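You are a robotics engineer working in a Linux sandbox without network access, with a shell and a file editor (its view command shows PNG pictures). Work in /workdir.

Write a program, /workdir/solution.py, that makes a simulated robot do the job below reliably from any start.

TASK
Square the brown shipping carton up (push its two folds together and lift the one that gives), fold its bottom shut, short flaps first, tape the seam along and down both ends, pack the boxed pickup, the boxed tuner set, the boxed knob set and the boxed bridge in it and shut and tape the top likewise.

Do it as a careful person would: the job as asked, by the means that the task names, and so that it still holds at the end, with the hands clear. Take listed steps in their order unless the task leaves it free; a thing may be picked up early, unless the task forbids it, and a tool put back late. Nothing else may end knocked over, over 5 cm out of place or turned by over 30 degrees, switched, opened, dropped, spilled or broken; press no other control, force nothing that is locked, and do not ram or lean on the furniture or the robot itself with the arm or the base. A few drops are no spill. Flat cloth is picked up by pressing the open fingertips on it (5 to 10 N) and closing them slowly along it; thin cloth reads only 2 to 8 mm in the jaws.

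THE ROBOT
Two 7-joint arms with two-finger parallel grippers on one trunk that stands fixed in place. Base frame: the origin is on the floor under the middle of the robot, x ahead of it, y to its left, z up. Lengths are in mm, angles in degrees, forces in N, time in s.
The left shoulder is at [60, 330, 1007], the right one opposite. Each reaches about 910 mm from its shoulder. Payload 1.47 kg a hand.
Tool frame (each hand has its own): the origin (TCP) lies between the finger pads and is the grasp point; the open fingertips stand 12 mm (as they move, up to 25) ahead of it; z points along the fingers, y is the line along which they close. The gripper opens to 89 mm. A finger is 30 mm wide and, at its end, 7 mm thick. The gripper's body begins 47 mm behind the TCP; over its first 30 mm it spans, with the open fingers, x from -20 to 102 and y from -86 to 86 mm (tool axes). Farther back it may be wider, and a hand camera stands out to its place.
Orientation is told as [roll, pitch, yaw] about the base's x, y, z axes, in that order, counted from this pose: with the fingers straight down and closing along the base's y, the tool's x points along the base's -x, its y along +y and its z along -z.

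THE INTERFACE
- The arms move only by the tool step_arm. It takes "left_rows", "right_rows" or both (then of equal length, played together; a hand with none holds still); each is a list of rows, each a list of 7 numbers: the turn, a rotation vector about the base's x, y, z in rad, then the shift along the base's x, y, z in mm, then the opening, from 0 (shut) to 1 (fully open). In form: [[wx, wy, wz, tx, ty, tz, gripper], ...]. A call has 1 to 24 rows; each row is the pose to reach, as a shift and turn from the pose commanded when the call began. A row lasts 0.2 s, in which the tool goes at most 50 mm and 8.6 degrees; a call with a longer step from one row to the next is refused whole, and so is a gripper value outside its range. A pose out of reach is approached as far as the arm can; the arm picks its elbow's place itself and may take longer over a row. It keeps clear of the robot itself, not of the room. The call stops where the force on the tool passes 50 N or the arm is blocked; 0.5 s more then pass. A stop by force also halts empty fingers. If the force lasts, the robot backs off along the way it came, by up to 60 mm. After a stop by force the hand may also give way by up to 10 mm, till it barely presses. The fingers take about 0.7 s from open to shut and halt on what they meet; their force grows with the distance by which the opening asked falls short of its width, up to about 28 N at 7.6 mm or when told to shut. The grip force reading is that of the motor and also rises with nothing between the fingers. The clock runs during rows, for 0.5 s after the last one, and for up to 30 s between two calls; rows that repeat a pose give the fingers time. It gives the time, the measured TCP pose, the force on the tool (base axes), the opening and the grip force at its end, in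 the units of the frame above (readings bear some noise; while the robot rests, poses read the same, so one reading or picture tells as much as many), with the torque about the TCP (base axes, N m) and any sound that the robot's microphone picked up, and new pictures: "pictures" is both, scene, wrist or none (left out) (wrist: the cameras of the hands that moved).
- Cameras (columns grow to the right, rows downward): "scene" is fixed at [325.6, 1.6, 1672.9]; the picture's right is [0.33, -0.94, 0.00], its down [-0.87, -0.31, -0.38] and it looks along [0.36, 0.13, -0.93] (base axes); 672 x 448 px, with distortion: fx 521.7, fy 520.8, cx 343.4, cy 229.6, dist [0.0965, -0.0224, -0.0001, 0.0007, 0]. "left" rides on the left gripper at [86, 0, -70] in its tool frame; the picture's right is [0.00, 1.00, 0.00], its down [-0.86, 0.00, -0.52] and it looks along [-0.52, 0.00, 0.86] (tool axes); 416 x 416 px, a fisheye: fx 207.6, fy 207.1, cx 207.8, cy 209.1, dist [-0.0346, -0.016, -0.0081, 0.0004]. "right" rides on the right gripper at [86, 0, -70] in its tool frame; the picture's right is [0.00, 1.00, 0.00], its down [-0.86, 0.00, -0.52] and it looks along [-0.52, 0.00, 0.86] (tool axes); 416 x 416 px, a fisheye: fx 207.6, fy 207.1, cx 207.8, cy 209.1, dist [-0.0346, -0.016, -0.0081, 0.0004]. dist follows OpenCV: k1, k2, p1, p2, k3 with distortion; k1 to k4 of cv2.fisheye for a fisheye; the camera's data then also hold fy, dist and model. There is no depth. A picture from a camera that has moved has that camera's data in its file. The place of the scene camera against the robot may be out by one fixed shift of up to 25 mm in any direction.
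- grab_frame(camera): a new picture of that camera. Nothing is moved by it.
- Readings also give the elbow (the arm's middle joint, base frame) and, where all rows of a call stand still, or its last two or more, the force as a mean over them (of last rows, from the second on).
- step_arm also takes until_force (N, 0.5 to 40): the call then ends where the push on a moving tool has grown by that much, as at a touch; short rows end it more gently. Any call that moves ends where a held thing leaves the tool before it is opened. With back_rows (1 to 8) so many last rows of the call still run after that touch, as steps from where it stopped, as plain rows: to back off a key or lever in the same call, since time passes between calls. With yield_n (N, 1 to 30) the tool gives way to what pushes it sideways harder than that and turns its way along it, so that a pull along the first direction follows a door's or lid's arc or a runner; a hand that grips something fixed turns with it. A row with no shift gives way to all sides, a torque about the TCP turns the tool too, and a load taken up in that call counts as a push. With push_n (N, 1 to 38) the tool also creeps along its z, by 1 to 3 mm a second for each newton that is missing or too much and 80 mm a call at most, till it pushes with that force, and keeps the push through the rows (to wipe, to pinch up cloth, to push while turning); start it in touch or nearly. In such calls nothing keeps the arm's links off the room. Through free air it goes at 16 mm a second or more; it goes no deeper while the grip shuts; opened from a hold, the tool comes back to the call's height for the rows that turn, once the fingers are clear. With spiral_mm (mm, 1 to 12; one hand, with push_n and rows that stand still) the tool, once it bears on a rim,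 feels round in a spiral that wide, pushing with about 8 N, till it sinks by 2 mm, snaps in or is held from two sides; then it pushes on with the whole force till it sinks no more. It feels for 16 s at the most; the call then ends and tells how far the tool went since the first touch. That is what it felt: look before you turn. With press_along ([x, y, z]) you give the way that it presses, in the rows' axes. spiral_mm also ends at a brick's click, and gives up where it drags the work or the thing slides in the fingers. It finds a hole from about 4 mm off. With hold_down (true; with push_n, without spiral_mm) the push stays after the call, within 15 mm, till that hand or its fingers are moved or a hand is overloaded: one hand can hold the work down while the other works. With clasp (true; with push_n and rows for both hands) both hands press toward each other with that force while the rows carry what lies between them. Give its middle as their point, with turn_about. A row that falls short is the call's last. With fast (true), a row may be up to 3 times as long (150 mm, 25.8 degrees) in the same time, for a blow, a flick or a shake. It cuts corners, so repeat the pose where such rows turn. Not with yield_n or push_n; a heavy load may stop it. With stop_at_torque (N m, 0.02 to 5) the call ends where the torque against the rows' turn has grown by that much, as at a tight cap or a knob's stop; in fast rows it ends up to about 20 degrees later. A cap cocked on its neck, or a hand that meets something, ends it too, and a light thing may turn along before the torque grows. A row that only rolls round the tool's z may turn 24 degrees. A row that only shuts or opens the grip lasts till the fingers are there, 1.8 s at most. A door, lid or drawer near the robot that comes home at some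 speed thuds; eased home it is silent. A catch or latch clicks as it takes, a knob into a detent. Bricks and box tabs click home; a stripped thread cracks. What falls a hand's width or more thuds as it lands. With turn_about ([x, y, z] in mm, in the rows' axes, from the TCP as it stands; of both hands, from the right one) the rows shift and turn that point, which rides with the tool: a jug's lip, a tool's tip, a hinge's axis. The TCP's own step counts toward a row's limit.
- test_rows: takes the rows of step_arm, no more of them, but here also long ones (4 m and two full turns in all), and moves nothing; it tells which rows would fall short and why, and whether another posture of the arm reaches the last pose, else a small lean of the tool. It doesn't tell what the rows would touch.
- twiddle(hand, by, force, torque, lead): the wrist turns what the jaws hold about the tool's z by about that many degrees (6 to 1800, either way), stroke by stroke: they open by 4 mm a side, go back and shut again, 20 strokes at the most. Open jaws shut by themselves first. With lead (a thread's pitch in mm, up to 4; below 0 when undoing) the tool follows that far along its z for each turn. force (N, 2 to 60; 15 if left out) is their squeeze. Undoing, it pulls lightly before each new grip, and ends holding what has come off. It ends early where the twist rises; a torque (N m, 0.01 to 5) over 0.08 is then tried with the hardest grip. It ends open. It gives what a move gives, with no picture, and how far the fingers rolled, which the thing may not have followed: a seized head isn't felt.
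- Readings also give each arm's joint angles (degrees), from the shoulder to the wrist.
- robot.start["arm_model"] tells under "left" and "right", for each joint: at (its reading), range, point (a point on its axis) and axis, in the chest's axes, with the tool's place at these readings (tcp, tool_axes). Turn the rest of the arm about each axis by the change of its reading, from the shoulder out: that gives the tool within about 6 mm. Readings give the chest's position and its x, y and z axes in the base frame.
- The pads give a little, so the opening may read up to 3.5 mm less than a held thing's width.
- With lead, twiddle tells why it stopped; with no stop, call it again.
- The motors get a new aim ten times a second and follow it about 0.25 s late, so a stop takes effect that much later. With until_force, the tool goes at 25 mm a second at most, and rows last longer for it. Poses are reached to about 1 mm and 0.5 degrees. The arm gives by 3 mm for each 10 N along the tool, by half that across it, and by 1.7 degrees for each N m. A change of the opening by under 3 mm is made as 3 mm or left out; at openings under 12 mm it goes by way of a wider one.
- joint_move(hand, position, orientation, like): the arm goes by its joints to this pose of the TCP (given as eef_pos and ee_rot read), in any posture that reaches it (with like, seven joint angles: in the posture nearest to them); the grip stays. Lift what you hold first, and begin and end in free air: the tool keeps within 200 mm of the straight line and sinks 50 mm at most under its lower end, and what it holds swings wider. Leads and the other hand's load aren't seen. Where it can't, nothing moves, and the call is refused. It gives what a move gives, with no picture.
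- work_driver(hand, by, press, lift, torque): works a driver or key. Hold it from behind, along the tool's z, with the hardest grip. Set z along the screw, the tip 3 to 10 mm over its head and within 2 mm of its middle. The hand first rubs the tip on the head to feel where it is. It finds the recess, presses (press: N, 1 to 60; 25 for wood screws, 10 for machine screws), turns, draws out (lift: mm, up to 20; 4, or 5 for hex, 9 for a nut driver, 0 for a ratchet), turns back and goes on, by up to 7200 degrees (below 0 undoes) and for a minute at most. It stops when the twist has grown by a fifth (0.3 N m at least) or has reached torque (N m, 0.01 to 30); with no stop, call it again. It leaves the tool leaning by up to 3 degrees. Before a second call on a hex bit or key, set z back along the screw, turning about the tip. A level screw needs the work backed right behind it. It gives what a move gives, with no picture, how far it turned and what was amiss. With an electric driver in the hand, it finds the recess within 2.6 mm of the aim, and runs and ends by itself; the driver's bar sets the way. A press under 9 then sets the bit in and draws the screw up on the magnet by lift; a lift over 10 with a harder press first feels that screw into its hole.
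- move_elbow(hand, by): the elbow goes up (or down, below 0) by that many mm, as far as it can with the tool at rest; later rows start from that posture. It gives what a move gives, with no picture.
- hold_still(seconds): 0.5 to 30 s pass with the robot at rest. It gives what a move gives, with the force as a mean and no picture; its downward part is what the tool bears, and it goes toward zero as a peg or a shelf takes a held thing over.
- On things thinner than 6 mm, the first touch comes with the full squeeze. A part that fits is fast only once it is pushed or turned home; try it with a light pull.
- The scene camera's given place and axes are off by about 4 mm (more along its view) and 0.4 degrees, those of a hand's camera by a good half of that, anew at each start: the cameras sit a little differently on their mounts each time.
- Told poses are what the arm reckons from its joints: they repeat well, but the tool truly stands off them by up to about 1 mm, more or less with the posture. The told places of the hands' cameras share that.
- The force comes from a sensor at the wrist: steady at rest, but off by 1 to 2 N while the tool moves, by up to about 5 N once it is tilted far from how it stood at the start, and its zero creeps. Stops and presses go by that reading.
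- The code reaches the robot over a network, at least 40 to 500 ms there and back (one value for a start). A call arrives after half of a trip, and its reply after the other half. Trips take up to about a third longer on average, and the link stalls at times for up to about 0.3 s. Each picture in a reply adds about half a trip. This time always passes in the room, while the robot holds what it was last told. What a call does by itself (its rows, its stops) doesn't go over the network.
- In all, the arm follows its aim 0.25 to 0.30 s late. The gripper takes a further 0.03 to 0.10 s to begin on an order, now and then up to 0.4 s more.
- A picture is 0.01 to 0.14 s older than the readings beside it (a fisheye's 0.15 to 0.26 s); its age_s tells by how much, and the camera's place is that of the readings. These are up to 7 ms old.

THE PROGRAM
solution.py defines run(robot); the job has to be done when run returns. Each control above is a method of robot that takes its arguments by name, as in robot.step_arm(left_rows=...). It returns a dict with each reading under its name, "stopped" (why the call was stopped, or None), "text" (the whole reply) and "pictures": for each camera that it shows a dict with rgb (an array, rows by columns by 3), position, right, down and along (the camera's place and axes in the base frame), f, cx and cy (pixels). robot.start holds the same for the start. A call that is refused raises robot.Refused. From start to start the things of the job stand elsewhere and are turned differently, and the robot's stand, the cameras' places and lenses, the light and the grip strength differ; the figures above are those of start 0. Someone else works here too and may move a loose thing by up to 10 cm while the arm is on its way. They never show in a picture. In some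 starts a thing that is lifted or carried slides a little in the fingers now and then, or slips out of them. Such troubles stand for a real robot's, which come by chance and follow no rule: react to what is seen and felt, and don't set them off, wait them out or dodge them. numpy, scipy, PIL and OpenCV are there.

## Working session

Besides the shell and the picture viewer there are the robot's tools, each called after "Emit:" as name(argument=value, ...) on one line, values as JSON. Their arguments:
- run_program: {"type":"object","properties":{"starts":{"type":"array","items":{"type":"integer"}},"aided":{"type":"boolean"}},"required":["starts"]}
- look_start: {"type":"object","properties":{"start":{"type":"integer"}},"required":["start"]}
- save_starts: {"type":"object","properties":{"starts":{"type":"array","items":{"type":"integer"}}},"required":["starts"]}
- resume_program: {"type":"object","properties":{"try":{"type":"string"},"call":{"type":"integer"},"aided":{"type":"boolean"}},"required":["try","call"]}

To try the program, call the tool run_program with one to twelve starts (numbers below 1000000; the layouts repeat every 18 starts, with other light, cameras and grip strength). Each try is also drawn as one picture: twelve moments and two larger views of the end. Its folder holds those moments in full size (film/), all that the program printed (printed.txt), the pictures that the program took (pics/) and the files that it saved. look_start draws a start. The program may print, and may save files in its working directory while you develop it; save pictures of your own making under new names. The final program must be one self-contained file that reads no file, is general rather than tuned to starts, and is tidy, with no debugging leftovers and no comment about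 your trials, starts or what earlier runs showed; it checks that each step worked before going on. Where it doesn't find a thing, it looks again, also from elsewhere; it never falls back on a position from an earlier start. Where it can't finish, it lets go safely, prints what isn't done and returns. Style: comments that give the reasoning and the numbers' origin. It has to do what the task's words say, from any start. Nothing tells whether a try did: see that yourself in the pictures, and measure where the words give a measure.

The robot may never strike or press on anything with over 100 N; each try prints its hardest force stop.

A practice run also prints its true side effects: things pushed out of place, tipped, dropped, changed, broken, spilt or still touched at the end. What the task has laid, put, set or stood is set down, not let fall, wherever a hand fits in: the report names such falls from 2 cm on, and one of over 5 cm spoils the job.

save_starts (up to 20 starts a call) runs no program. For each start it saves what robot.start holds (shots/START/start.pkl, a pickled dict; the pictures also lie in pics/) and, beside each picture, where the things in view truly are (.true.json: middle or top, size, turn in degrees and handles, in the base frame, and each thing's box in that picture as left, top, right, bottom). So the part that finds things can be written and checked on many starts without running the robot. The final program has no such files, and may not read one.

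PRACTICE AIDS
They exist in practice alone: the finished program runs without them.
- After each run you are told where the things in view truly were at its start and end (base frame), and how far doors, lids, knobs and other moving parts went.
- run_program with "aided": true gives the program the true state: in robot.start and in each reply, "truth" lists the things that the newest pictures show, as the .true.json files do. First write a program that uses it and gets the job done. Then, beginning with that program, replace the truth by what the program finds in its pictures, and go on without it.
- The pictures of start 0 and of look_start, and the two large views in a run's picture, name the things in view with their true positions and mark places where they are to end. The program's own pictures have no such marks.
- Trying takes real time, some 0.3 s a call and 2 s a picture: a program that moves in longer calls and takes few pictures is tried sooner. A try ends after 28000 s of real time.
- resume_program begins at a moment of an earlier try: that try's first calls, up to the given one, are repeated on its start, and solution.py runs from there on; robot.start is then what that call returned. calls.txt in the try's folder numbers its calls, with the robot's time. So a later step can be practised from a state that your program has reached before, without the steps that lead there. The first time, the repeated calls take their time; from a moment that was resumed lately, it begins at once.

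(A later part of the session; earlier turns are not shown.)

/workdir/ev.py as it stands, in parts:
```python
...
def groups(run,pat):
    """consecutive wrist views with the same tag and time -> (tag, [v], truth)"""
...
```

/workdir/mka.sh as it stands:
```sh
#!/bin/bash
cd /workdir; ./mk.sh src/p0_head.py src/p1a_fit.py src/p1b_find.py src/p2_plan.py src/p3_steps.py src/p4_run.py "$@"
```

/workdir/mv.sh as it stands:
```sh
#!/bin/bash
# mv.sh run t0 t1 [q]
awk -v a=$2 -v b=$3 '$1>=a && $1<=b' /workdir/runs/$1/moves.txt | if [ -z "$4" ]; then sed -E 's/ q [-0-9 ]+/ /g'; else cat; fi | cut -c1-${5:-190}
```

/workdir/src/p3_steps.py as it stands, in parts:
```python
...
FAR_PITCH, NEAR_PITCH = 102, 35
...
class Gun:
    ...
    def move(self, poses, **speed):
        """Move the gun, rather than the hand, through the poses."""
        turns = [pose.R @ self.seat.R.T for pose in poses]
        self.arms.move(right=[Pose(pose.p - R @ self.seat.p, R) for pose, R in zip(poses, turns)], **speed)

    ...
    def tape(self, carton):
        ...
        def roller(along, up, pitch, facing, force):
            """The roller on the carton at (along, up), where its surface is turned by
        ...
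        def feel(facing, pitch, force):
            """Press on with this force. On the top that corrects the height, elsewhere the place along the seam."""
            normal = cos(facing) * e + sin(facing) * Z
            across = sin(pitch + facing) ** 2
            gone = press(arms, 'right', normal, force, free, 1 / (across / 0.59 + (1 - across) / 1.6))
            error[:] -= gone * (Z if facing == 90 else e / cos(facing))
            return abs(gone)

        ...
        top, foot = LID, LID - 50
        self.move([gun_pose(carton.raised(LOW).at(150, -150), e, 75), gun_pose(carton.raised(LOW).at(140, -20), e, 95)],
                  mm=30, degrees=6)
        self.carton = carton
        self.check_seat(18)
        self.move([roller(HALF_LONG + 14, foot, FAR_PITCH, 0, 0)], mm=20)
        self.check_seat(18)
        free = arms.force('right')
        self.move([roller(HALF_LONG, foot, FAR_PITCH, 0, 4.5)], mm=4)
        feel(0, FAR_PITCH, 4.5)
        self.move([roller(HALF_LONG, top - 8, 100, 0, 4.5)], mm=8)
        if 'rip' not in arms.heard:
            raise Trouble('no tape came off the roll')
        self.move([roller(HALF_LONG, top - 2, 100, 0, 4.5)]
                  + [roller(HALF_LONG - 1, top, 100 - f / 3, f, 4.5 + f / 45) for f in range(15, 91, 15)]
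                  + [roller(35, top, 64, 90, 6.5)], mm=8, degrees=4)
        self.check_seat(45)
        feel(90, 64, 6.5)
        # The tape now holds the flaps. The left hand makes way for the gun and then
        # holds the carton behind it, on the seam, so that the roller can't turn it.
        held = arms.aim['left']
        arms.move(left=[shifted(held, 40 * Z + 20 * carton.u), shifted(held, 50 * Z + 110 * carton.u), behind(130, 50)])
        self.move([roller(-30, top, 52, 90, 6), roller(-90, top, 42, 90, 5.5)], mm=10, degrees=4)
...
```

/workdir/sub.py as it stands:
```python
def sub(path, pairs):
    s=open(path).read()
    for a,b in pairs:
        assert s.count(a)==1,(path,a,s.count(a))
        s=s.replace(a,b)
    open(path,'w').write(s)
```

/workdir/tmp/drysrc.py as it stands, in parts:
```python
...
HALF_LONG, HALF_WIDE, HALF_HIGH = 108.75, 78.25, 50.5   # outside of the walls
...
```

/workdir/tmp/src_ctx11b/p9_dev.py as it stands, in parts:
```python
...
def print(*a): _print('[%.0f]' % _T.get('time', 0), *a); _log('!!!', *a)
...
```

View /workdir/runs/051_start14/film.png

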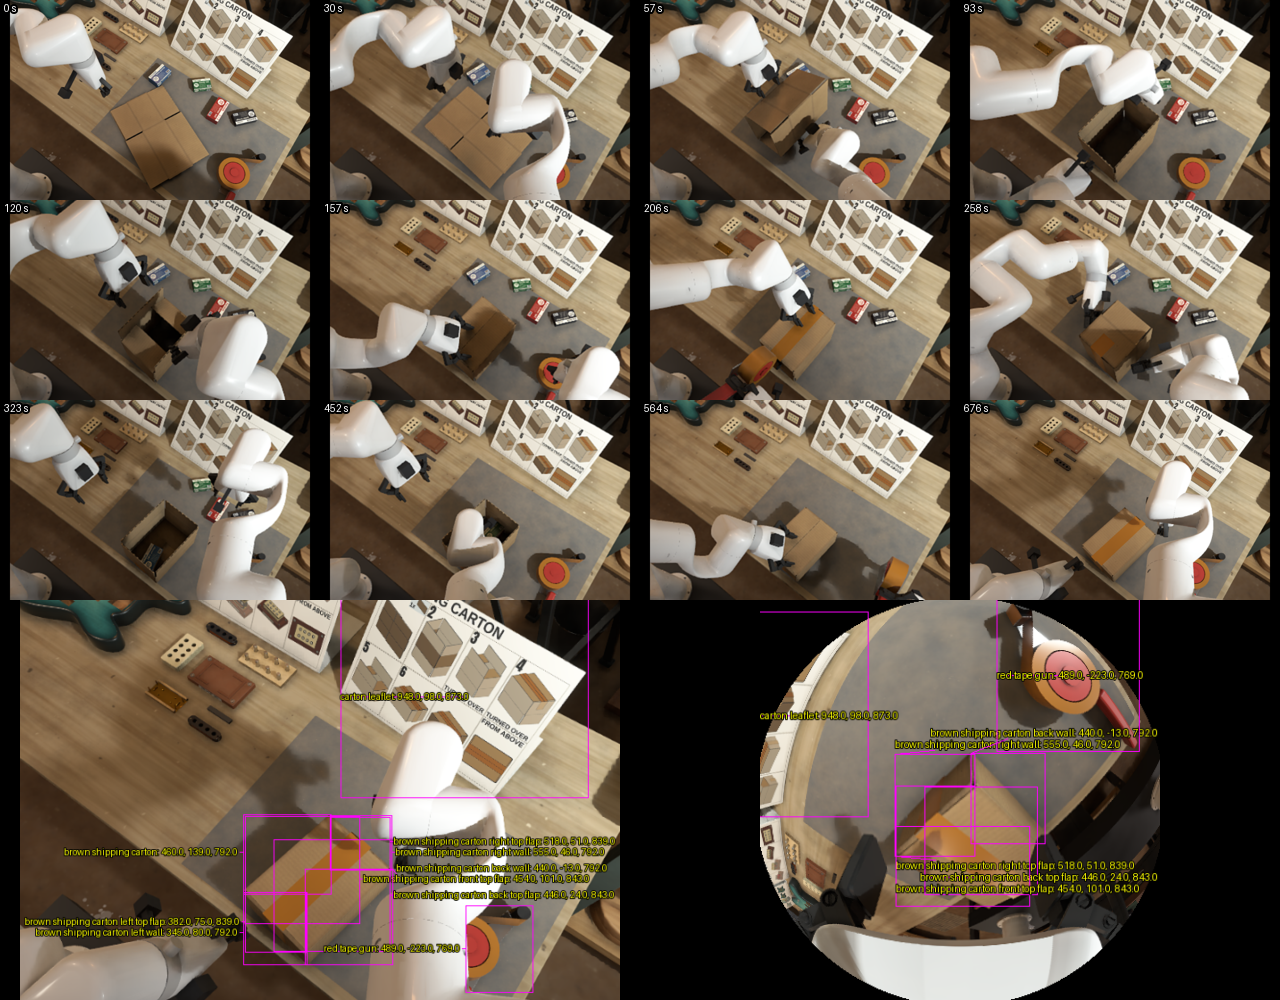

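```bash
cd /workdir && cat > tmp/rip.py <<'EOF'
import sys,glob,re
import numpy as np
for d in sorted(sum((glob.glob('runs/%s_*'%r) for r in sys.argv[1:]),[])):
    try: L=[l for l in open(d+'/moves.txt')]
    except: continue
    out=[]
    for i,l in enumerate(L):
        if ' tape:' in l and i and ' take:' in L[i-1]:
            seq=[]
            for m in L[i+1:i+8]:
                g=re.search(r'\|r (\S+) (\S+) (\S+) F (\S+) (\S+) (\S+)',m)
                if not g: break
                a=np.array(g.groups(),float); seq.append((a,'rip' in m))
                if a[2]>seq[0][0][2]+25: break
            f0=seq[0][0][3]
            out.append(' '.join('%.1f%s'%(a[3]-f0,'r'*r) for a,r in seq[1:])+' dx%+.0f'%(seq[-1][0][0]-seq[-2][0][0]))
    print(d[5:],' | '.join(out))
EOF
./py tmp/rip.py 044 046 051
```

```text
044_start0 4.9r 4.6r dx-7 | 4.2r 3.3r dx-7
044_start11 5.1r 4.0r dx-8 | 2.8r 4.0 3.5r dx-7
044_start15 5.0r 4.2r dx-7 | 3.0 4.2r 3.8r dx-6 | 3.4 3.9r dx-6
044_start4 
044_start9 
046_start1 4.3r 3.0r dx-7 | 3.2 4.3r 4.1r dx-6
046_start10 4.9r 4.1r dx-6 | 3.3 4.0r 3.8r dx-7
046_start12 4.9r 4.5r dx-6 | 3.6 3.7r dx-6
046_start2 5.3 4.5r dx-6 | 6.1r 4.6 4.0r dx-5
046_start4 3.9r 4.3r dx-6 | 5.0r 4.5r dx-7
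046_start5 5.2r 3.8r dx-7 | 3.0 4.1r 4.4r dx-7
046_start6 0.0 -0.1 dx+1 | 4.9r 4.3r dx-6 | 0.4 dx+1
046_start9 4.4r 4.0r dx-7 | 3.0r 3.6 3.5r dx-6
051_start13 4.8r 3.8r dx-7 | 2.7 4.5r 4.1r dx-6
051_start14 5.6r 3.9r dx-7 | 3.4 3.2 dx-7 | 3.3r 4.1 3.6r dx-7
051_start16 5.0r 3.9r dx-7 | 5.0r 4.5r dx-6
051_start17 5.0r 3.7r dx-6 | 3.9 3.4r dx-6
051_start3 4.9 3.7r dx-6 | 3.2r 3.9 3.8r dx-6
051_start6 
051_start7 5.1r 4.1r dx-7 | 4.1r 4.3r dx-7
051_start8 
```

```bash
cd /workdir && cat > tmp/e54.py <<'EOF'
from sub import sub
sub('src/p3_steps.py', [
('''        self.move([roller(HALF_LONG, foot, FAR_PITCH, 0, 4.5)], mm=4)
        feel(0, FAR_PITCH, 4.5)
        self.move([roller(HALF_LONG, top - 8, 100, 0, 4.5)], mm=8)
''', '''        # The tape takes from about 3.5 N on, and the held carton slides from about 6.
        self.move([roller(HALF_LONG, foot, FAR_PITCH, 0, 5.2)], mm=4)
        feel(0, FAR_PITCH, 5.2)
        self.move([roller(HALF_LONG, top - 8, 100, 0, 5.2)], mm=8)
'''),
("self.move([roller(HALF_LONG, top - 2, 100, 0, 4.5)]", "self.move([roller(HALF_LONG, top - 2, 100, 0, 5)]"),
("f, 4.5 + f / 45)", "f, 5 + f / 60)"),
])
EOF
./py tmp/e54.py; ./mka.sh src/p9_dev.py && ./dry2.sh | grep -v "^####\|site\|shift" | head -20
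```

```text
built
    flat (615, 45) turned 0 -> (545, 35) turned 0
    pull tuner set left [-15.  26.   0.]
    pull bridge right [-56. -21.   0.]
    flat (486, -192) turned 8 -> (446, -162) turned 3
    flat (559, 98) turned 8 -> (479, 58) turned 3
    flat (532, -124) turned -4 -> (432, -104) turned 1
    ! tape:1543 r 5 j4 0 1 [18, -46, 40, 176, 151, 65, -11]
    ! tape:1547 r 6 j4 0 3 [17, -45, 38, 175, 148, 66, -8]
    ! tape:1537 r 4 j4 0 1 [22, -37, 35, 177, 153, 67, -21]
    ! tape:1541 r 4 j4 0 1 [21, -35, 36, 177, 154, 69, -23]
    ! lift_off:1463 r 5 j4 0 9 [12, -46, 18, 176, 124, 70, 5]
    flat (502, -64) turned -24 -> (482, -34) turned -19
    pull tuner set left [-75. 130.   0.]
    pull knob set right [-15.  26.   0.]
    flat (565, -5) turned 0 -> (545, 5) turned -10
    pull knob set left [-30.  52.   0.]
    ! square:1839 r gun 6
    ! square_up:1197 r gun 6
    flat (512, -73) turned -1 -> (512, -93) turned -11
    ! tape:1543 r 4 j4 0 2 [-3, -39, 62, 177, 159, 81, -15]
```

Emit:
run_program(starts=[8,6,26,24,41,49,22,34], aided=true)

```text
start 8: the program ran to its end; ended at 797 s after 378 calls; force stops 0; side effects: none; picture: runs/053_start8/film.png
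truly, at the start (base frame, mm): boxed pickup middle [607.0, 270.0, 758.0], turned 168.0 degrees; brown shipping carton inside top [520.0, 70.0, 818.0], turned -90.0 degrees; boxed tuner set middle [745.0, 176.0, 757.0], turned 96.0 degrees; boxed knob set middle [805.0, 0.0, 755.0], turned -123.0 degrees; boxed bridge middle [798.0, -123.0, 754.0], turned 63.0 degrees; brown shipping carton back bottom flap middle [476.0, -80.0, 751.0], turned to 0.0 degrees (shut 90.0, open 0.0); brown shipping carton back wall middle [565.0, -80.0, 751.0], turned to 178.0 degrees (shut 90.0, open 0.0); brown shipping carton front bottom flap middle [476.0, 70.0, 742.0], turned to 0.0 degrees (shut 90.0, open 0.0); red tape gun middle [564.0, -282.0, 769.0], turned 0.0 degrees; brown shipping carton back top flap middle [654.0, -80.0, 751.0], turned to 0.0 degrees (shut 90.0, open 0.0); brown shipping carton left bottom flap middle [480.0, 100.0, 748.0], turned to 0.0 degrees (shut 90.0, open 0.0); brown shipping carton left wall middle [565.0, 100.0, 748.0], turned to 2.0 degrees (shut 90.0, open 0.0); brown shipping carton front top flap middle [654.0, 70.0, 742.0], turned to 0.0 degrees (shut 90.0, open 0.0); brown shipping carton left top flap middle [650.0, 100.0, 748.0], turned to 0.0 degrees (shut 90.0, open 0.0)
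truly, at the end (base frame, mm): brown shipping carton middle [509.0, 146.0, 792.0], turned -6.0 degrees; brown shipping carton right top flap middle [571.0, 61.0, 839.0], turned to 89.7 degrees (shut 90.0, open 0.0); brown shipping carton back top flap middle [501.0, 31.0, 843.0], turned to 90.0 degrees (shut 90.0, open 0.0); brown shipping carton right wall middle [609.0, 58.0, 792.0], turned to 88.2 degrees (shut 90.0, open 0.0); brown shipping carton left top flap middle [435.0, 78.0, 839.0], turned to 89.7 degrees (shut 90.0, open 0.0); brown shipping carton left wall middle [397.0, 81.0, 792.0], turned to 88.2 degrees (shut 90.0, open 0.0); brown shipping carton front top flap middle [505.0, 109.0, 843.0], turned to 90.1 degrees (shut 90.0, open 0.0); brown shipping carton back wall middle [497.0, -7.0, 792.0], turned to 91.8 degrees (shut 90.0, open 0.0); red tape gun middle [563.0, -282.0, 769.0], turned 0.0 degrees; carton leaflet middle [954.0, -20.0, 873.0], turned -90.0 degrees
truly, parts that move: brown shipping carton back bottom flap turns from 90 (shut) to 0 (open) degrees: 0 at the start, -0.9 to 90.3 on the way, 90 at the end; brown shipping carton back wall turns from 90 (shut) to 0 (open) degrees: 178 at the start, 45 to 178 on the way, 91.8 at the end; brown shipping carton front bottom flap turns from 90 (shut) to 0 (open) degrees: 0 at the start, -1.5 to 90.3 on the way, 90 at the end; brown shipping carton back top flap turns from 90 (shut) to 0 (open) degrees: 0 at the start, -1.3 to 90 on the way, 90 at the end; brown shipping carton left bottom flap turns from 90 (shut) to 0 (open) degrees: 0 at the start, 0 to 124.8 on the way, 89.7 at the end; brown shipping carton left wall turns from 90 (shut) to 0 (open) degrees: 2 at the start, 2 to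 135 on the way, 88.2 at the end; brown shipping carton front top flap turns from 90 (shut) to 0 (open) degrees: 0 at the start, -1.4 to 90.1 on the way, 90.1 at the end; brown shipping carton left top flap turns from 90 (shut) to 0 (open) degrees: 0 at the start, 0 to 109.7 on the way, 89.7 at the end
[434] Trying to pack the knob set: the right hand fell short of its pose.

start 6: the program ran to its end; ended at 697 s after 342 calls; force stops 0; side effects: none; picture: runs/053_start6/film.png
truly, at the start (base frame, mm): boxed pickup middle [739.0, 90.0, 758.0], turned -115.0 degrees; brown shipping carton inside top [494.0, -46.0, 818.0], turned -94.0 degrees; boxed tuner set middle [725.0, -37.0, 757.0], turned 146.0 degrees; boxed knob set middle [533.0, 135.0, 755.0], turned 20.0 degrees; boxed bridge middle [752.0, -172.0, 754.0], turned 93.0 degrees; red tape gun middle [518.0, -377.0, 769.0], turned 5.0 degrees; brown shipping carton back wall middle [527.0, -199.0, 751.0], turned to 178.0 degrees (shut 90.0, open 0.0); brown shipping carton back top flap middle [616.0, -206.0, 751.0], turned to 0.0 degrees (shut 90.0, open 0.0); brown shipping carton back bottom flap middle [439.0, -192.0, 751.0], turned to 0.0 degrees (shut 90.0, open 0.0); brown shipping carton front top flap middle [627.0, -56.0, 742.0], turned to 0.0 degrees (shut 90.0, open 0.0); brown shipping carton left wall middle [541.0, -19.0, 748.0], turned to 2.0 degrees (shut 90.0, open 0.0); brown shipping carton left top flap middle [626.0, -26.0, 748.0], turned to 0.0 degrees (shut 90.0, open 0.0); brown shipping carton front bottom flap middle [450.0, -43.0, 742.0], turned to 0.0 degrees (shut 90.0, open 0.0); brown shipping carton left bottom flap middle [456.0, -13.0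, 748.0], turned to 0.0 degrees (shut 90.0, open 0.0); wound copper coil middle [605.0, 350.0, 746.0], turned -90.0 degrees; carton leaflet middle [935.0, -130.0, 873.0], turned -85.0 degrees
truly, at the end (base frame, mm): brown shipping carton middle [495.0, 55.0, 792.0], turned -14.0 degrees; brown shipping carton right top flap middle [546.0, -38.0, 839.0], turned to 89.8 degrees (shut 90.0, open 0.0); brown shipping carton back top flap middle [473.0, -58.0, 843.0], turned to 90.0 degrees (shut 90.0, open 0.0); brown shipping carton right wall middle [583.0, -46.0, 792.0], turned to 87.5 degrees (shut 90.0, open 0.0); brown shipping carton left top flap middle [413.0, -2.0, 839.0], turned to 89.8 degrees (shut 90.0, open 0.0); brown shipping carton left wall middle [376.0, 5.0, 792.0], turned to 87.5 degrees (shut 90.0, open 0.0); brown shipping carton front top flap middle [486.0, 18.0, 843.0], turned to 90.1 degrees (shut 90.0, open 0.0); brown shipping carton back wall middle [464.0, -95.0, 792.0], turned to 92.5 degrees (shut 90.0, open 0.0); red tape gun middle [515.0, -376.0, 769.0], turned 5.0 degrees; carton leaflet middle [935.0, -130.0, 873.0], turned -85.0 degrees
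truly, parts that move: brown shipping carton back wall turns from 90 (shut) to 0 (open) degrees: 178 at the start, 45 to 178 on the way, 92.5 at the end; brown shipping carton back top flap turns from 90 (shut) to 0 (open) degrees: 0 at the start, -0.4 to 90.1 on the way, 90 at the end; brown shipping carton back bottom flap turns from 90 (shut) to 0 (open) degrees: 0 at the start, -1.5 to 90.2 on the way, 90 at the end; brown shipping carton front top flap turns from 90 (shut) to 0 (open) degrees: 0 at the start, -0.4 to 90.1 on the way, 90.1 at the end; brown shipping carton left wall turns from 90 (shut) to 0 (open) degrees: 2 at the start, 2 to 135 on the way, 87.5 at the end; brown shipping carton left top flap turns from 90 (shut) to 0 (open) degrees: 0 at the start, 0 to 110.5 on the way, 89.8 at the end; brown shipping carton front bottom flap turns from 90 (shut) to 0 (open) degrees: 0 at the start, -1.8 to 90.2 on the way, 90 at the end; brown shipping carton left bottom flap turns from 90 (shut) to 0 (open) degrees: 0 at the start, 0 to 123.4 on the way, 89.7 at the end
[374] Trying to pack the tuner set: the tuner set is no longer where it was.

start 26: the program ran to its end; ended at 704 s after 371 calls; force stops 0; side effects: none; picture: runs/053_start26/film.png
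truly, at the start (base frame, mm): boxed pickup middle [607.0, 270.0, 758.0], turned 168.0 degrees; brown shipping carton inside top [520.0, 70.0, 818.0], turned -90.0 degrees; boxed tuner set middle [745.0, 176.0, 757.0], turned 96.0 degrees; boxed knob set middle [805.0, 0.0, 755.0], turned -123.0 degrees; boxed bridge middle [798.0, -123.0, 754.0], turned 63.0 degrees; brown shipping carton back bottom flap middle [476.0, -80.0, 751.0], turned to 0.0 degrees (shut 90.0, open 0.0); brown shipping carton left bottom flap middle [480.0, 100.0, 748.0], turned to 0.0 degrees (shut 90.0, open 0.0); brown shipping carton back wall middle [565.0, -80.0, 751.0], turned to 178.0 degrees (shut 90.0, open 0.0); brown shipping carton front bottom flap middle [476.0, 70.0, 742.0], turned to 0.0 degrees (shut 90.0, open 0.0); brown shipping carton left wall middle [565.0, 100.0, 748.0], turned to 2.0 degrees (shut 90.0, open 0.0); red tape gun middle [563.0, -282.0, 769.0], turned 0.0 degrees; brown shipping carton back top flap middle [654.0, -80.0, 751.0], turned to 0.0 degrees (shut 90.0, open 0.0); brown shipping carton left top flap middle [650.0, 100.0, 748.0], turned to 0.0 degrees (shut 90.0, open 0.0)
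truly, at the end (base frame, mm): brown shipping carton middle [506.0, 147.0, 792.0], turned -6.0 degrees; brown shipping carton right top flap middle [569.0, 62.0, 839.0], turned to 89.8 degrees (shut 90.0, open 0.0); brown shipping carton back top flap middle [500.0, 32.0, 843.0], turned to 90.0 degrees (shut 90.0, open 0.0); brown shipping carton right wall middle [607.0, 59.0, 792.0], turned to 87.8 degrees (shut 90.0, open 0.0); brown shipping carton left top flap middle [433.0, 79.0, 839.0], turned to 89.8 degrees (shut 90.0, open 0.0); brown shipping carton left wall middle [395.0, 81.0, 792.0], turned to 87.8 degrees (shut 90.0, open 0.0); brown shipping carton front top flap middle [502.0, 109.0, 843.0], turned to 90.1 degrees (shut 90.0, open 0.0); brown shipping carton back wall middle [496.0, -6.0, 792.0], turned to 92.2 degrees (shut 90.0, open 0.0); red tape gun middle [566.0, -282.0, 769.0], turned 1.0 degrees; carton leaflet middle [954.0, -20.0, 873.0], turned -90.0 degrees
truly, parts that move: brown shipping carton back bottom flap turns from 90 (shut) to 0 (open) degrees: 0 at the start, -0.7 to 90.3 on the way, 90 at the end; brown shipping carton left bottom flap turns from 90 (shut) to 0 (open) degrees: 0 at the start, 0 to 123.8 on the way, 89.7 at the end; brown shipping carton back wall turns from 90 (shut) to 0 (open) degrees: 178 at the start, 45 to 178 on the way, 92.2 at the end; brown shipping carton front bottom flap turns from 90 (shut) to 0 (open) degrees: 0 at the start, -1.1 to 90.2 on the way, 90 at the end; brown shipping carton left wall turns from 90 (shut) to 0 (open) degrees: 2 at the start, 2 to 135 on the way, 87.8 at the end; brown shipping carton back top flap turns from 90 (shut) to 0 (open) degrees: 0 at the start, -1.5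 to 90.1 on the way, 90 at the end; brown shipping carton left top flap turns from 90 (shut) to 0 (open) degrees: 0 at the start, 0 to 109.5 on the way, 89.8 at the end; brown shipping carton front top flap turns from 90 (shut) to 0 (open) degrees: 0 at the start, -1.5 to 90.1 on the way, 90.1 at the end
[394] Trying to pack the knob set: the right hand fell short of its pose.
[394] Letting go: the right hand fell short of its pose.

start 24: the program ran to its end; ended at 738 s after 336 calls; force stops 0; side effects: none; picture: runs/053_start24/film.png
truly, at the start (base frame, mm): boxed pickup middle [739.0, 90.0, 758.0], turned -115.0 degrees; brown shipping carton inside top [494.0, -46.0, 818.0], turned -94.0 degrees; boxed tuner set middle [725.0, -37.0, 757.0], turned 146.0 degrees; boxed knob set middle [533.0, 135.0, 755.0], turned 20.0 degrees; boxed bridge middle [752.0, -172.0, 754.0], turned 93.0 degrees; brown shipping carton left bottom flap middle [456.0, -13.0, 748.0], turned to 0.0 degrees (shut 90.0, open 0.0); brown shipping carton left wall middle [541.0, -19.0, 748.0], turned to 2.0 degrees (shut 90.0, open 0.0); brown shipping carton front bottom flap middle [450.0, -43.0, 742.0], turned to 0.0 degrees (shut 90.0, open 0.0); brown shipping carton back bottom flap middle [439.0, -192.0, 751.0], turned to 0.0 degrees (shut 90.0, open 0.0); brown shipping carton left top flap middle [626.0, -26.0, 748.0], turned to 0.0 degrees (shut 90.0, open 0.0); brown shipping carton back wall middle [527.0, -199.0, 751.0], turned to 178.0 degrees (shut 90.0, open 0.0); brown shipping carton front top flap middle [627.0, -56.0, 742.0], turned to 0.0 degrees (shut 90.0, open 0.0); red tape gun middle [518.0, -377.0, 769.0], turned 5.0 degrees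; wound copper coil middle [605.0, 350.0, 746.0], turned -90.0 degrees; brown shipping carton back top flap middle [616.0, -206.0, 751.0], turned to 0.0 degrees (shut 90.0, open 0.0); flat ceramic magnet middle [655.0, 350.0, 743.0], turned -90.0 degrees
truly, at the end (base frame, mm): brown shipping carton middle [498.0, 54.0, 792.0], turned -12.0 degrees; brown shipping carton right top flap middle [549.0, -36.0, 839.0], turned to 89.7 degrees (shut 90.0, open 0.0); brown shipping carton back top flap middle [475.0, -59.0, 843.0], turned to 90.0 degrees (shut 90.0, open 0.0); brown shipping carton right wall middle [587.0, -44.0, 792.0], turned to 89.0 degrees (shut 90.0, open 0.0); brown shipping carton left top flap middle [415.0, -6.0, 839.0], turned to 89.7 degrees (shut 90.0, open 0.0); brown shipping carton left wall middle [378.0, 2.0, 792.0], turned to 89.0 degrees (shut 90.0, open 0.0); brown shipping carton front top flap middle [489.0, 17.0, 843.0], turned to 90.1 degrees (shut 90.0, open 0.0); brown shipping carton back wall middle [467.0, -96.0, 792.0], turned to 91.0 degrees (shut 90.0, open 0.0); red tape gun middle [517.0, -378.0, 769.0], turned 5.0 degrees; carton leaflet middle [935.0, -130.0, 873.0], turned -85.0 degrees
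truly, parts that move: brown shipping carton left bottom flap turns from 90 (shut) to 0 (open) degrees: 0 at the start, 0 to 122.9 on the way, 89.7 at the end; brown shipping carton left wall turns from 90 (shut) to 0 (open) degrees: 2 at the start, 2 to 135 on the way, 89 at the end; brown shipping carton front bottom flap turns from 90 (shut) to 0 (open) degrees: 0 at the start, -0.7 to 90.3 on the way, 90 at the end; brown shipping carton back bottom flap turns from 90 (shut) to 0 (open) degrees: 0 at the start, -0.4 to 90.3 on the way, 90 at the end; brown shipping carton left top flap turns from 90 (shut) to 0 (open) degrees: 0 at the start, 0 to 110.3 on the way, 89.7 at the end; brown shipping carton back wall turns from 90 (shut) to 0 (open) degrees: 178 at the start, 45 to 178 on the way, 91 at the end; brown shipping carton front top flap turns from 90 (shut) to 0 (open) degrees: 0 at the start, -1.5 to 90.1 on the way, 90.1 at the end; brown shipping carton back top flap turns from 90 (shut) to 0 (open) degrees: 0 at the start, -1.4 to 90 on the way, 90 at the end

start 41: the program ran to its end; ended at 701 s after 401 calls; force stops 0; side effects: none; picture: runs/053_start41/film.png
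truly, at the start (base frame, mm): brown shipping carton middle [573.0, -69.0, 742.0], turned -86.0 degrees; boxed pickup middle [675.0, 104.0, 758.0], turned 0.0 degrees; brown shipping carton inside top [528.0, -73.0, 818.0], turned -86.0 degrees; boxed tuner set middle [840.0, -34.0, 757.0], turned -145.0 degrees; boxed knob set middle [818.0, -161.0, 755.0], turned -90.0 degrees; boxed bridge middle [804.0, -281.0, 754.0], turned -61.0 degrees; brown shipping carton back bottom flap middle [495.0, -225.0, 751.0], turned to 0.0 degrees (shut 90.0, open 0.0); brown shipping carton left bottom flap middle [486.0, -45.0, 748.0], turned to 0.0 degrees (shut 90.0, open 0.0); brown shipping carton left wall middle [570.0, -39.0, 748.0], turned to 2.0 degrees (shut 90.0, open 0.0); brown shipping carton front bottom flap middle [484.0, -76.0, 742.0], turned to 0.0 degrees (shut 90.0, open 0.0); brown shipping carton back wall middle [584.0, -219.0, 751.0], turned to 178.0 degrees (shut 90.0, open 0.0); brown shipping carton left top flap middle [655.0, -33.0, 748.0], turned to 0.0 degrees (shut 90.0, open 0.0); brown shipping carton front top flap middle [661.0, -63.0, 742.0], turned to 0.0 degrees (shut 90.0, open 0.0); wound copper coil middle [705.0, 300.0, 746.0], turned -90.0 degrees; brown shipping carton back top flap middle [672.0, -212.0, 751.0], turned to 0.0 degrees (shut 90.0, open 0.0)
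truly, at the end (base frame, mm): brown shipping carton middle [548.0, 35.0, 792.0], turned -14.0 degrees; brown shipping carton right top flap middle [596.0, -56.0, 839.0], turned to 89.9 degrees (shut 90.0, open 0.0); brown shipping carton back top flap middle [519.0, -77.0, 843.0], turned to 90.2 degrees (shut 90.0, open 0.0); brown shipping carton right wall middle [633.0, -65.0, 792.0], turned to 90.4 degrees (shut 90.0, open 0.0); brown shipping carton left top flap middle [462.0, -24.0, 839.0], turned to 89.9 degrees (shut 90.0, open 0.0); brown shipping carton left wall middle [425.0, -15.0, 792.0], turned to 90.4 degrees (shut 90.0, open 0.0); brown shipping carton front top flap middle [539.0, -2.0, 843.0], turned to 90.2 degrees (shut 90.0, open 0.0); brown shipping carton back wall middle [510.0, -114.0, 792.0], turned to 89.6 degrees (shut 90.0, open 0.0); red tape gun middle [659.0, -430.0, 769.0], turned -1.0 degrees; carton leaflet middle [1042.0, -206.0, 873.0], turned -98.0 degrees
truly, parts that move: brown shipping carton back bottom flap turns from 90 (shut) to 0 (open) degrees: 0 at the start, -1.4 to 90.3 on the way, 90 at the end; brown shipping carton left bottom flap turns from 90 (shut) to 0 (open) degrees: 0 at the start, 0 to 122.2 on the way, 89.7 at the end; brown shipping carton left wall turns from 90 (shut) to 0 (open) degrees: 2 at the start, 2 to 135 on the way, 90.4 at the end; brown shipping carton front bottom flap turns from 90 (shut) to 0 (open) degrees: 0 at the start, -1.5 to 90.3 on the way, 90 at the end; brown shipping carton back wall turns from 90 (shut) to 0 (open) degrees: 178 at the start, 45 to 178 on the way, 89.6 at the end; brown shipping carton left top flap turns from 90 (shut) to 0 (open) degrees: 0 at the start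, 0 to 109 on the way, 89.9 at the end; brown shipping carton front top flap turns from 90 (shut) to 0 (open) degrees: 0 at the start, -1.5 to 90.2 on the way, 90.2 at the end; brown shipping carton back top flap turns from 90 (shut) to 0 (open) degrees: 0 at the start, -1.5 to 90.2 on the way, 90.2 at the end
[572] Trying to tape the top: the gun has slid in the jaws.

start 49: the program ran to its end; ended at 617 s after 316 calls; force stops 0; side effects: none; picture: runs/053_start49/film.png
truly, at the start (base frame, mm): boxed pickup middle [668.0, 209.0, 758.0], turned -90.0 degrees; brown shipping carton inside top [437.0, 99.0, 818.0], turned -95.0 degrees; boxed tuner set middle [670.0, 69.0, 757.0], turned -102.0 degrees; boxed knob set middle [658.0, -58.0, 755.0], turned 115.0 degrees; boxed bridge middle [736.0, -169.0, 754.0], turned 46.0 degrees; brown shipping carton back wall middle [469.0, -54.0, 751.0], turned to 178.0 degrees (shut 90.0, open 0.0); brown shipping carton back bottom flap middle [381.0, -47.0, 751.0], turned to 0.0 degrees (shut 90.0, open 0.0); brown shipping carton back top flap middle [558.0, -61.0, 751.0], turned to 0.0 degrees (shut 90.0, open 0.0); brown shipping carton left bottom flap middle [400.0, 132.0, 748.0], turned to 0.0 degrees (shut 90.0, open 0.0); brown shipping carton left wall middle [484.0, 125.0, 748.0], turned to 2.0 degrees (shut 90.0, open 0.0); red tape gun middle [544.0, -302.0, 769.0], turned -1.0 degrees; brown shipping carton front bottom flap middle [393.0, 103.0, 742.0], turned to 0.0 degrees (shut 90.0, open 0.0); brown shipping carton left top flap middle [569.0, 118.0, 748.0], turned to 0.0 degrees (shut 90.0, open 0.0); brown shipping carton front top flap middle [570.0, 88.0, 742.0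], turned to 0.0 degrees (shut 90.0, open 0.0); wound copper coil middle [605.0, 400.0, 746.0], turned -90.0 degrees; flat ceramic magnet middle [655.0, 400.0, 743.0], turned -90.0 degrees
truly, at the end (base frame, mm): brown shipping carton middle [455.0, 141.0, 792.0], turned -7.0 degrees; brown shipping carton right top flap middle [517.0, 55.0, 839.0], turned to 89.8 degrees (shut 90.0, open 0.0); brown shipping carton back top flap middle [448.0, 26.0, 843.0], turned to 90.1 degrees (shut 90.0, open 0.0); brown shipping carton right wall middle [555.0, 52.0, 792.0], turned to 87.5 degrees (shut 90.0, open 0.0); brown shipping carton left top flap middle [381.0, 74.0, 839.0], turned to 89.8 degrees (shut 90.0, open 0.0); brown shipping carton left wall middle [343.0, 77.0, 792.0], turned to 87.5 degrees (shut 90.0, open 0.0); brown shipping carton front top flap middle [451.0, 103.0, 843.0], turned to 90.1 degrees (shut 90.0, open 0.0); brown shipping carton back wall middle [443.0, -12.0, 792.0], turned to 92.5 degrees (shut 90.0, open 0.0); red tape gun middle [543.0, -305.0, 769.0], turned -1.0 degrees; carton leaflet middle [938.0, -94.0, 873.0], turned -83.0 degrees
truly, parts that move: brown shipping carton back wall turns from 90 (shut) to 0 (open) degrees: 178 at the start, 45 to 178 on the way, 92.5 at the end; brown shipping carton back bottom flap turns from 90 (shut) to 0 (open) degrees: 0 at the start, -0.2 to 90.3 on the way, 90 at the end; brown shipping carton back top flap turns from 90 (shut) to 0 (open) degrees: 0 at the start, -1.4 to 90.2 on the way, 90.1 at the end; brown shipping carton left bottom flap turns from 90 (shut) to 0 (open) degrees: 0 at the start, 0 to 124.2 on the way, 89.7 at the end; brown shipping carton left wall turns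 from 90 (shut) to 0 (open) degrees: 2 at the start, 2 to 135 on the way, 87.5 at the end; brown shipping carton front bottom flap turns from 90 (shut) to 0 (open) degrees: 0 at the start, -0.4 to 90.3 on the way, 90 at the end; brown shipping carton left top flap turns from 90 (shut) to 0 (open) degrees: 0 at the start, 0 to 107.4 on the way, 89.8 at the end; brown shipping carton front top flap turns from 90 (shut) to 0 (open) degrees: 0 at the start, -1 to 90.1 on the way, 90.1 at the end

start 22: the program ran to its end; ended at 716 s after 328 calls; force stops 0; side effects: none; picture: runs/053_start22/film.png
truly, at the start (base frame, mm): boxed pickup middle [758.0, 165.0, 758.0], turned -164.0 degrees; brown shipping carton inside top [613.0, 30.0, 818.0], turned 98.0 degrees; boxed tuner set middle [781.0, -78.0, 757.0], turned -122.0 degrees; boxed knob set middle [564.0, -168.0, 755.0], turned 90.0 degrees; boxed bridge middle [670.0, -233.0, 754.0], turned -12.0 degrees; brown shipping carton back top flap middle [460.0, 159.0, 751.0], turned to 0.0 degrees (shut 90.0, open 0.0); brown shipping carton back wall middle [548.0, 172.0, 751.0], turned to 178.0 degrees (shut 90.0, open 0.0); brown shipping carton front top flap middle [481.0, 11.0, 742.0], turned to 0.0 degrees (shut 90.0, open 0.0); brown shipping carton left top flap middle [489.0, -19.0, 748.0], turned to 0.0 degrees (shut 90.0, open 0.0); brown shipping carton back bottom flap middle [636.0, 184.0, 751.0], turned to 0.0 degrees (shut 90.0, open 0.0); brown shipping carton left wall middle [573.0, -6.0, 748.0], turned to 2.0 degrees (shut 90.0, open 0.0); brown shipping carton front bottom flap middle [657.0, 36.0, 742.0], turned to 0.0 degrees (shut 90.0, open 0.0); brown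 shipping carton left bottom flap middle [657.0, 6.0, 748.0], turned to 0.0 degrees (shut 90.0, open 0.0); wound copper coil middle [655.0, 350.0, 746.0], turned -90.0 degrees; red tape gun middle [585.0, -388.0, 769.0], turned -4.0 degrees; flat ceramic magnet middle [705.0, 350.0, 743.0], turned -90.0 degrees
truly, at the end (base frame, mm): brown shipping carton middle [500.0, -38.0, 792.0], turned 174.0 degrees; brown shipping carton left top flap middle [575.0, 30.0, 839.0], turned to 89.8 degrees (shut 90.0, open 0.0); brown shipping carton front top flap middle [504.0, 0.0, 843.0], turned to 89.9 degrees (shut 90.0, open 0.0); brown shipping carton left wall middle [613.0, 27.0, 792.0], turned to 88.5 degrees (shut 90.0, open 0.0); brown shipping carton right top flap middle [439.0, 47.0, 839.0], turned to 89.8 degrees (shut 90.0, open 0.0); brown shipping carton right wall middle [401.0, 50.0, 792.0], turned to 88.5 degrees (shut 90.0, open 0.0); brown shipping carton back top flap middle [509.0, 77.0, 843.0], turned to 90.1 degrees (shut 90.0, open 0.0); brown shipping carton back wall middle [513.0, 115.0, 792.0], turned to 91.5 degrees (shut 90.0, open 0.0); carton leaflet middle [965.0, -81.0, 873.0], turned -84.0 degrees; red tape gun middle [583.0, -387.0, 769.0], turned -5.0 degrees
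truly, parts that move: brown shipping carton back top flap turns from 90 (shut) to 0 (open) degrees: 0 at the start, 0 to 90.1 on the way, 90.1 at the end; brown shipping carton back wall turns from 90 (shut) to 0 (open) degrees: 178 at the start, 45 to 178 on the way, 91.5 at the end; brown shipping carton front top flap turns from 90 (shut) to 0 (open) degrees: 0 at the start, -1 to 90 on the way, 89.9 at the end; brown shipping carton left top flap turns from 90 (shut) to 0 (open) degrees: 0 at the start, 0 to 110.4 on the way, 89.8 at the end; brown shipping carton back bottom flap turns from 90 (shut) to 0 (open) degrees: 0 at the start, -0.5 to 90.2 on the way, 90 at the end; brown shipping carton left wall turns from 90 (shut) to 0 (open) degrees: 2 at the start, 2 to 135 on the way, 88.5 at the end; brown shipping carton front bottom flap turns from 90 (shut) to 0 (open) degrees: 0 at the start, -0.2 to 90.1 on the way, 90 at the end; brown shipping carton left bottom flap turns from 90 (shut) to 0 (open) degrees: 0 at the start, 0 to 119.6 on the way, 89.7 at the end

start 34: the program ran to its end; ended at 643 s after 345 calls; force stops 0; side effects: none; picture: runs/053_start34/film.png
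truly, at the start (base frame, mm): boxed pickup middle [678.0, 92.0, 758.0], turned -100.0 degrees; brown shipping carton inside top [590.0, -99.0, 818.0], turned -94.0 degrees; boxed tuner set middle [801.0, -31.0, 757.0], turned -91.0 degrees; boxed knob set middle [812.0, -165.0, 755.0], turned -103.0 degrees; boxed bridge middle [777.0, -304.0, 754.0], turned -92.0 degrees; brown shipping carton left bottom flap middle [552.0, -67.0, 748.0], turned to 0.0 degrees (shut 90.0, open 0.0); brown shipping carton front bottom flap middle [546.0, -96.0, 742.0], turned to 0.0 degrees (shut 90.0, open 0.0); brown shipping carton left wall middle [636.0, -72.0, 748.0], turned to 2.0 degrees (shut 90.0, open 0.0); brown shipping carton back bottom flap middle [535.0, -246.0, 751.0], turned to 0.0 degrees (shut 90.0, open 0.0); brown shipping carton back wall middle [624.0, -252.0, 751.0], turned to 178.0 degrees (shut 90.0, open 0.0); brown shipping carton left top flap middle [721.0, -78.0, 748.0], turned to 0.0 degrees (shut 90.0, open 0.0); wound copper coil middle [705.0, 300.0, 746.0], turned -90.0 degrees; brown shipping carton front top flap middle [723.0, -109.0, 742.0], turned to 0.0 degrees (shut 90.0, open 0.0); flat ceramic magnet middle [755.0, 300.0, 743.0], turned -90.0 degrees
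truly, at the end (base frame, mm): brown shipping carton middle [558.0, 20.0, 792.0], turned -7.0 degrees; brown shipping carton right top flap middle [618.0, -65.0, 839.0], turned to 89.7 degrees (shut 90.0, open 0.0); brown shipping carton back top flap middle [547.0, -95.0, 843.0], turned to 89.7 degrees (shut 90.0, open 0.0); brown shipping carton right wall middle [656.0, -70.0, 792.0], turned to 88.8 degrees (shut 90.0, open 0.0); brown shipping carton left top flap middle [482.0, -47.0, 839.0], turned to 89.7 degrees (shut 90.0, open 0.0); brown shipping carton left wall middle [444.0, -43.0, 792.0], turned to 88.8 degrees (shut 90.0, open 0.0); brown shipping carton front top flap middle [553.0, -18.0, 843.0], turned to 89.7 degrees (shut 90.0, open 0.0); brown shipping carton back wall middle [542.0, -133.0, 792.0], turned to 91.2 degrees (shut 90.0, open 0.0); carton leaflet middle [957.0, -85.0, 873.0], turned -89.0 degrees; red tape gun middle [661.0, -430.0, 769.0], turned 2.0 degrees
truly, parts that move: brown shipping carton left bottom flap turns from 90 (shut) to 0 (open) degrees: 0 at the start, 0 to 123.1 on the way, 89.7 at the end; brown shipping carton front bottom flap turns from 90 (shut) to 0 (open) degrees: 0 at the start, -1.5 to 90.2 on the way, 90 at the end; brown shipping carton left wall turns from 90 (shut) to 0 (open) degrees: 2 at the start, 2 to 135 on the way, 88.8 at the end; brown shipping carton back bottom flap turns from 90 (shut) to 0 (open) degrees: 0 at the start, -1.4 to 90.2 on the way, 90 at the end; brown shipping carton back wall turns from 90 (shut) to 0 (open) degrees: 178 at the start, 45 to 178 on the way, 91.2 at the end; brown shipping carton left top flap turns from 90 (shut) to 0 (open) degrees: 0 at the start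, 0 to 108.9 on the way, 89.7 at the end; brown shipping carton front top flap turns from 90 (shut) to 0 (open) degrees: 0 at the start, -0.3 to 89.7 on the way, 89.7 at the end; brown shipping carton back top flap turns from 90 (shut) to 0 (open) degrees: 0 at the start, -1.8 to 89.7 on the way, 89.7 at the end
```

```bash
cd /workdir; cp -r src tmp/src_ctx12a; ./mv.sh 053_start26 383 412 q | cut -c1-200; echo; ./mv.sh 053_start8 426 445 q | cut -c1-200; echo; grep -B4 -A4 '!!!' runs/053_start6/dev.txt | cut -c1-150; grep -B3 -A3 '!!!' runs/053_start41/dev.txt | cut -c1-150; for r in runs/053*; do echo $r $(grep "^==" $r/dev.txt | awk '{printf "%d ", $NF}') F$(grep -c "tape_shows  False" $r/dev.txt); done
```

```text
383.2 park:1970 |l 494 176 1014 F 0.5 -0.6 -0.1 w89/0 q -18 -5 30 115 16 69 -19  
387.2 park:1970 |l 471 271 1023 F 0.7 -0.6 -0.1 w89/0 q -33 -12 28 120 26 77 70  
390.5 fetch:1986 |r 794 -6 1001 F 0.4 -0.8 1.1 w0/22 q 22 46 2 59 -2 40 46  
391.9 approach:1801 |r 794 -6 892 F 0.4 0.0 1.2 w0/22 q 23 51 2 68 -3 25 46  
393.7 approach:1801 |r 794 -6 833 F 0.7 -0.9 0.6 w0/22 q 23 57 2 69 -3 20 46  
395.1 fetch:1989 |r 792 -6 827 F 0.5 -0.4 0.5 w0/22 q 23 57 1 69 -3 19 47  
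397.1 slide_box:1568 |r 792 -6 798 F 0.7 -0.1 1.1 w0/22 q 23 60 1 68 -2 17 47  
398.0 slide_box:1569 |r 792 -5 798 F -0.7 -0.6 3.9 w0/22 q 23 60 1 68 -2 16 46  
399.0 slide_box:1569 |r 793 -5 798 F -1.1 -1.1 4.9 w0/22 q 23 60 1 68 -2 16 46  
400.1 slide_box:1569 |r 793 -5 798 F -0.9 -1.2 4.8 w0/22 q 23 60 1 68 -2 16 46  
401.0 slide_box:1569 |r 793 -5 798 F -0.7 -1.7 5.7 w0/23 q 23 60 1 68 -2 16 47  
402.7 slide_box:1570 |r 752 32 800 F 0.8 -0.5 0.6 w0/22 q 30 55 -3 77 -3 12 53  
404.4 let_go:1729 |r 734 26 812 F 0.4 0.2 0.6 w0/22 q 31 50 -3 84 -3 11 53  
406.0 let_go:1729 |r 721 21 832 F 0.6 -0.5 0.6 w0/23 q 31 46 -4 89 -3 11 53  
407.6 rise:1739 |r 721 21 960 F 0.3 -0.3 0.6 w0/22 q 31 34 -3 85 -2 26 52  
410.6 travel:1745 |l 520 200 1060 F 0.7 -0.5 -0.1 w89/0 q -28 -0 43 102 0 78 106 |r 520 -200 1061 F 0.1 0.1 0.3 w89/0 q 30 -0 -14 102 0 78 106  

429.1 fetch:1986 |r 795 -7 1000 F -0.5 0.7 -0.6 w0/23 q 22 46 4 59 -4 40 47  
431.4 approach:1801 |r 796 -7 891 F 0.1 0.8 0.0 w0/23 q 22 52 3 67 -4 26 47  
433.7 approach:1801 |r 796 -7 834 F 0.1 0.9 -1.0 w0/23 q 22 57 2 68 -4 20 47  
436.4 fetch:1989 |r 794 -6 827 F -0.5 0.4 -0.1 w0/23 q 20 57 5 69 -4 19 44  
438.5 slide_box:1568 |r 793 -7 797 F -0.6 0.7 0.7 w0/23 q 21 60 4 68 -4 16 44  
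439.7 slide_box:1569 |r 793 -7 797 F -1.6 0.1 3.4 w0/23 q 21 60 4 68 -4 16 44  
440.8 slide_box:1569 |r 794 -6 797 F -2.3 -0.3 4.5 w0/23 q 21 60 4 68 -4 16 44  
442.7 slide_box:1570 |r 753 30 799 F -0.5 0.7 -0.4 w0/23 q 27 55 0 77 -4 12 50  

   packed pickup [0.8, 0.64] ('+2.0 +2.2 -0.5', 765.0, 0)
== pack the tuner set 361.4
371 _ach.pack.fetch.approach.spot box tuner set (725, -38) turned 145 [0.82, 0.81, 0.55] err -0.5 +1.3 -0.5 t0.3
374 _ach.pack.fetch.approach.spot box tuner set None [0.34, 0.31, 0.28] true (722, 60) turned 143 t0.2
!!! Trying to pack the tuner set: the tuner set is no longer where it was.
381 _ach.survey.spot gun  (472, -399) turned 5 [0.71, 0.71] err -3.0 -1.8 -0.2 t0.4
381 _ach.survey.spot box tuner set (721, 60) turned 144 [0.73, 0.55, 0.49] err +1.0 +0.3 +0.6 t0.4
381 _ach.survey.spot box knob set (529, 137) turned 21 [0.74, 0.74, 0.62] err -2.9 +3.3 +1.0 t0.4
381 _ach.survey.spot box bridge (752, -175) turned 92 [0.73, 0.72, 0.46] err -3.4 -0.1 -1.2 t0.4
556 _ach.tape.fetch_gun.approach.spot gun  (616, -448) turned -1 [0.77, 0.77] err -0.5 -0.5 -0.1 t0.3
557 _ach.tape.fetch_gun.approach.spot gun  (615, -447) turned -1 [0.77, 0.77] err -1.7 -0.2 +0.1 t0.3
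572   seat [48.3 -1.   3.8] [0.68] true [48.5  0.   3.5] -9.0 y-16.9 roller err [-0.4 -1.  -1.2]
!!! Trying to tape the top: the gun has slid in the jaws.
579   seat [48.  -0.   4.1] [0.79] true [48.4  0.   3.8] -9.4 y-17.2 roller err [-0.7 -0.  -2. ]
597 _ach.survey.spot gun  (614, -454) turned 2 [0.73, 0.72] err +13.4 +20.6 +2.5 t0.4
599 _ach.taped.look.see carton  ((527, -41) turned -14, [88, 48]) [0.47, 0.31] err -0.8 -2.0 +0.2 z792 tilt90 backB=90 backT=50 frontB=90 frontT=51 le
runs/053_start22 15 99 140 166 280 280 322 376 432 486 532 575 602 711 F0
runs/053_start24 15 108 150 175 295 295 336 388 441 495 547 592 617 733 F0
runs/053_start26 14 93 131 155 254 254 291 330 376 470 518 576 600 700 F0
runs/053_start34 13 94 132 156 255 255 293 330 392 442 485 524 546 639 F0
runs/053_start41 13 68 103 125 224 224 261 297 383 444 480 520 541 698 F0
runs/053_start49 14 67 104 127 229 229 265 305 348 401 448 489 513 614 F0
runs/053_start6 14 101 141 165 272 272 313 361 428 473 522 564 588 692 F0
runs/053_start8 15 97 139 165 276 276 318 364 413 540 594 658 683 791 F0
```

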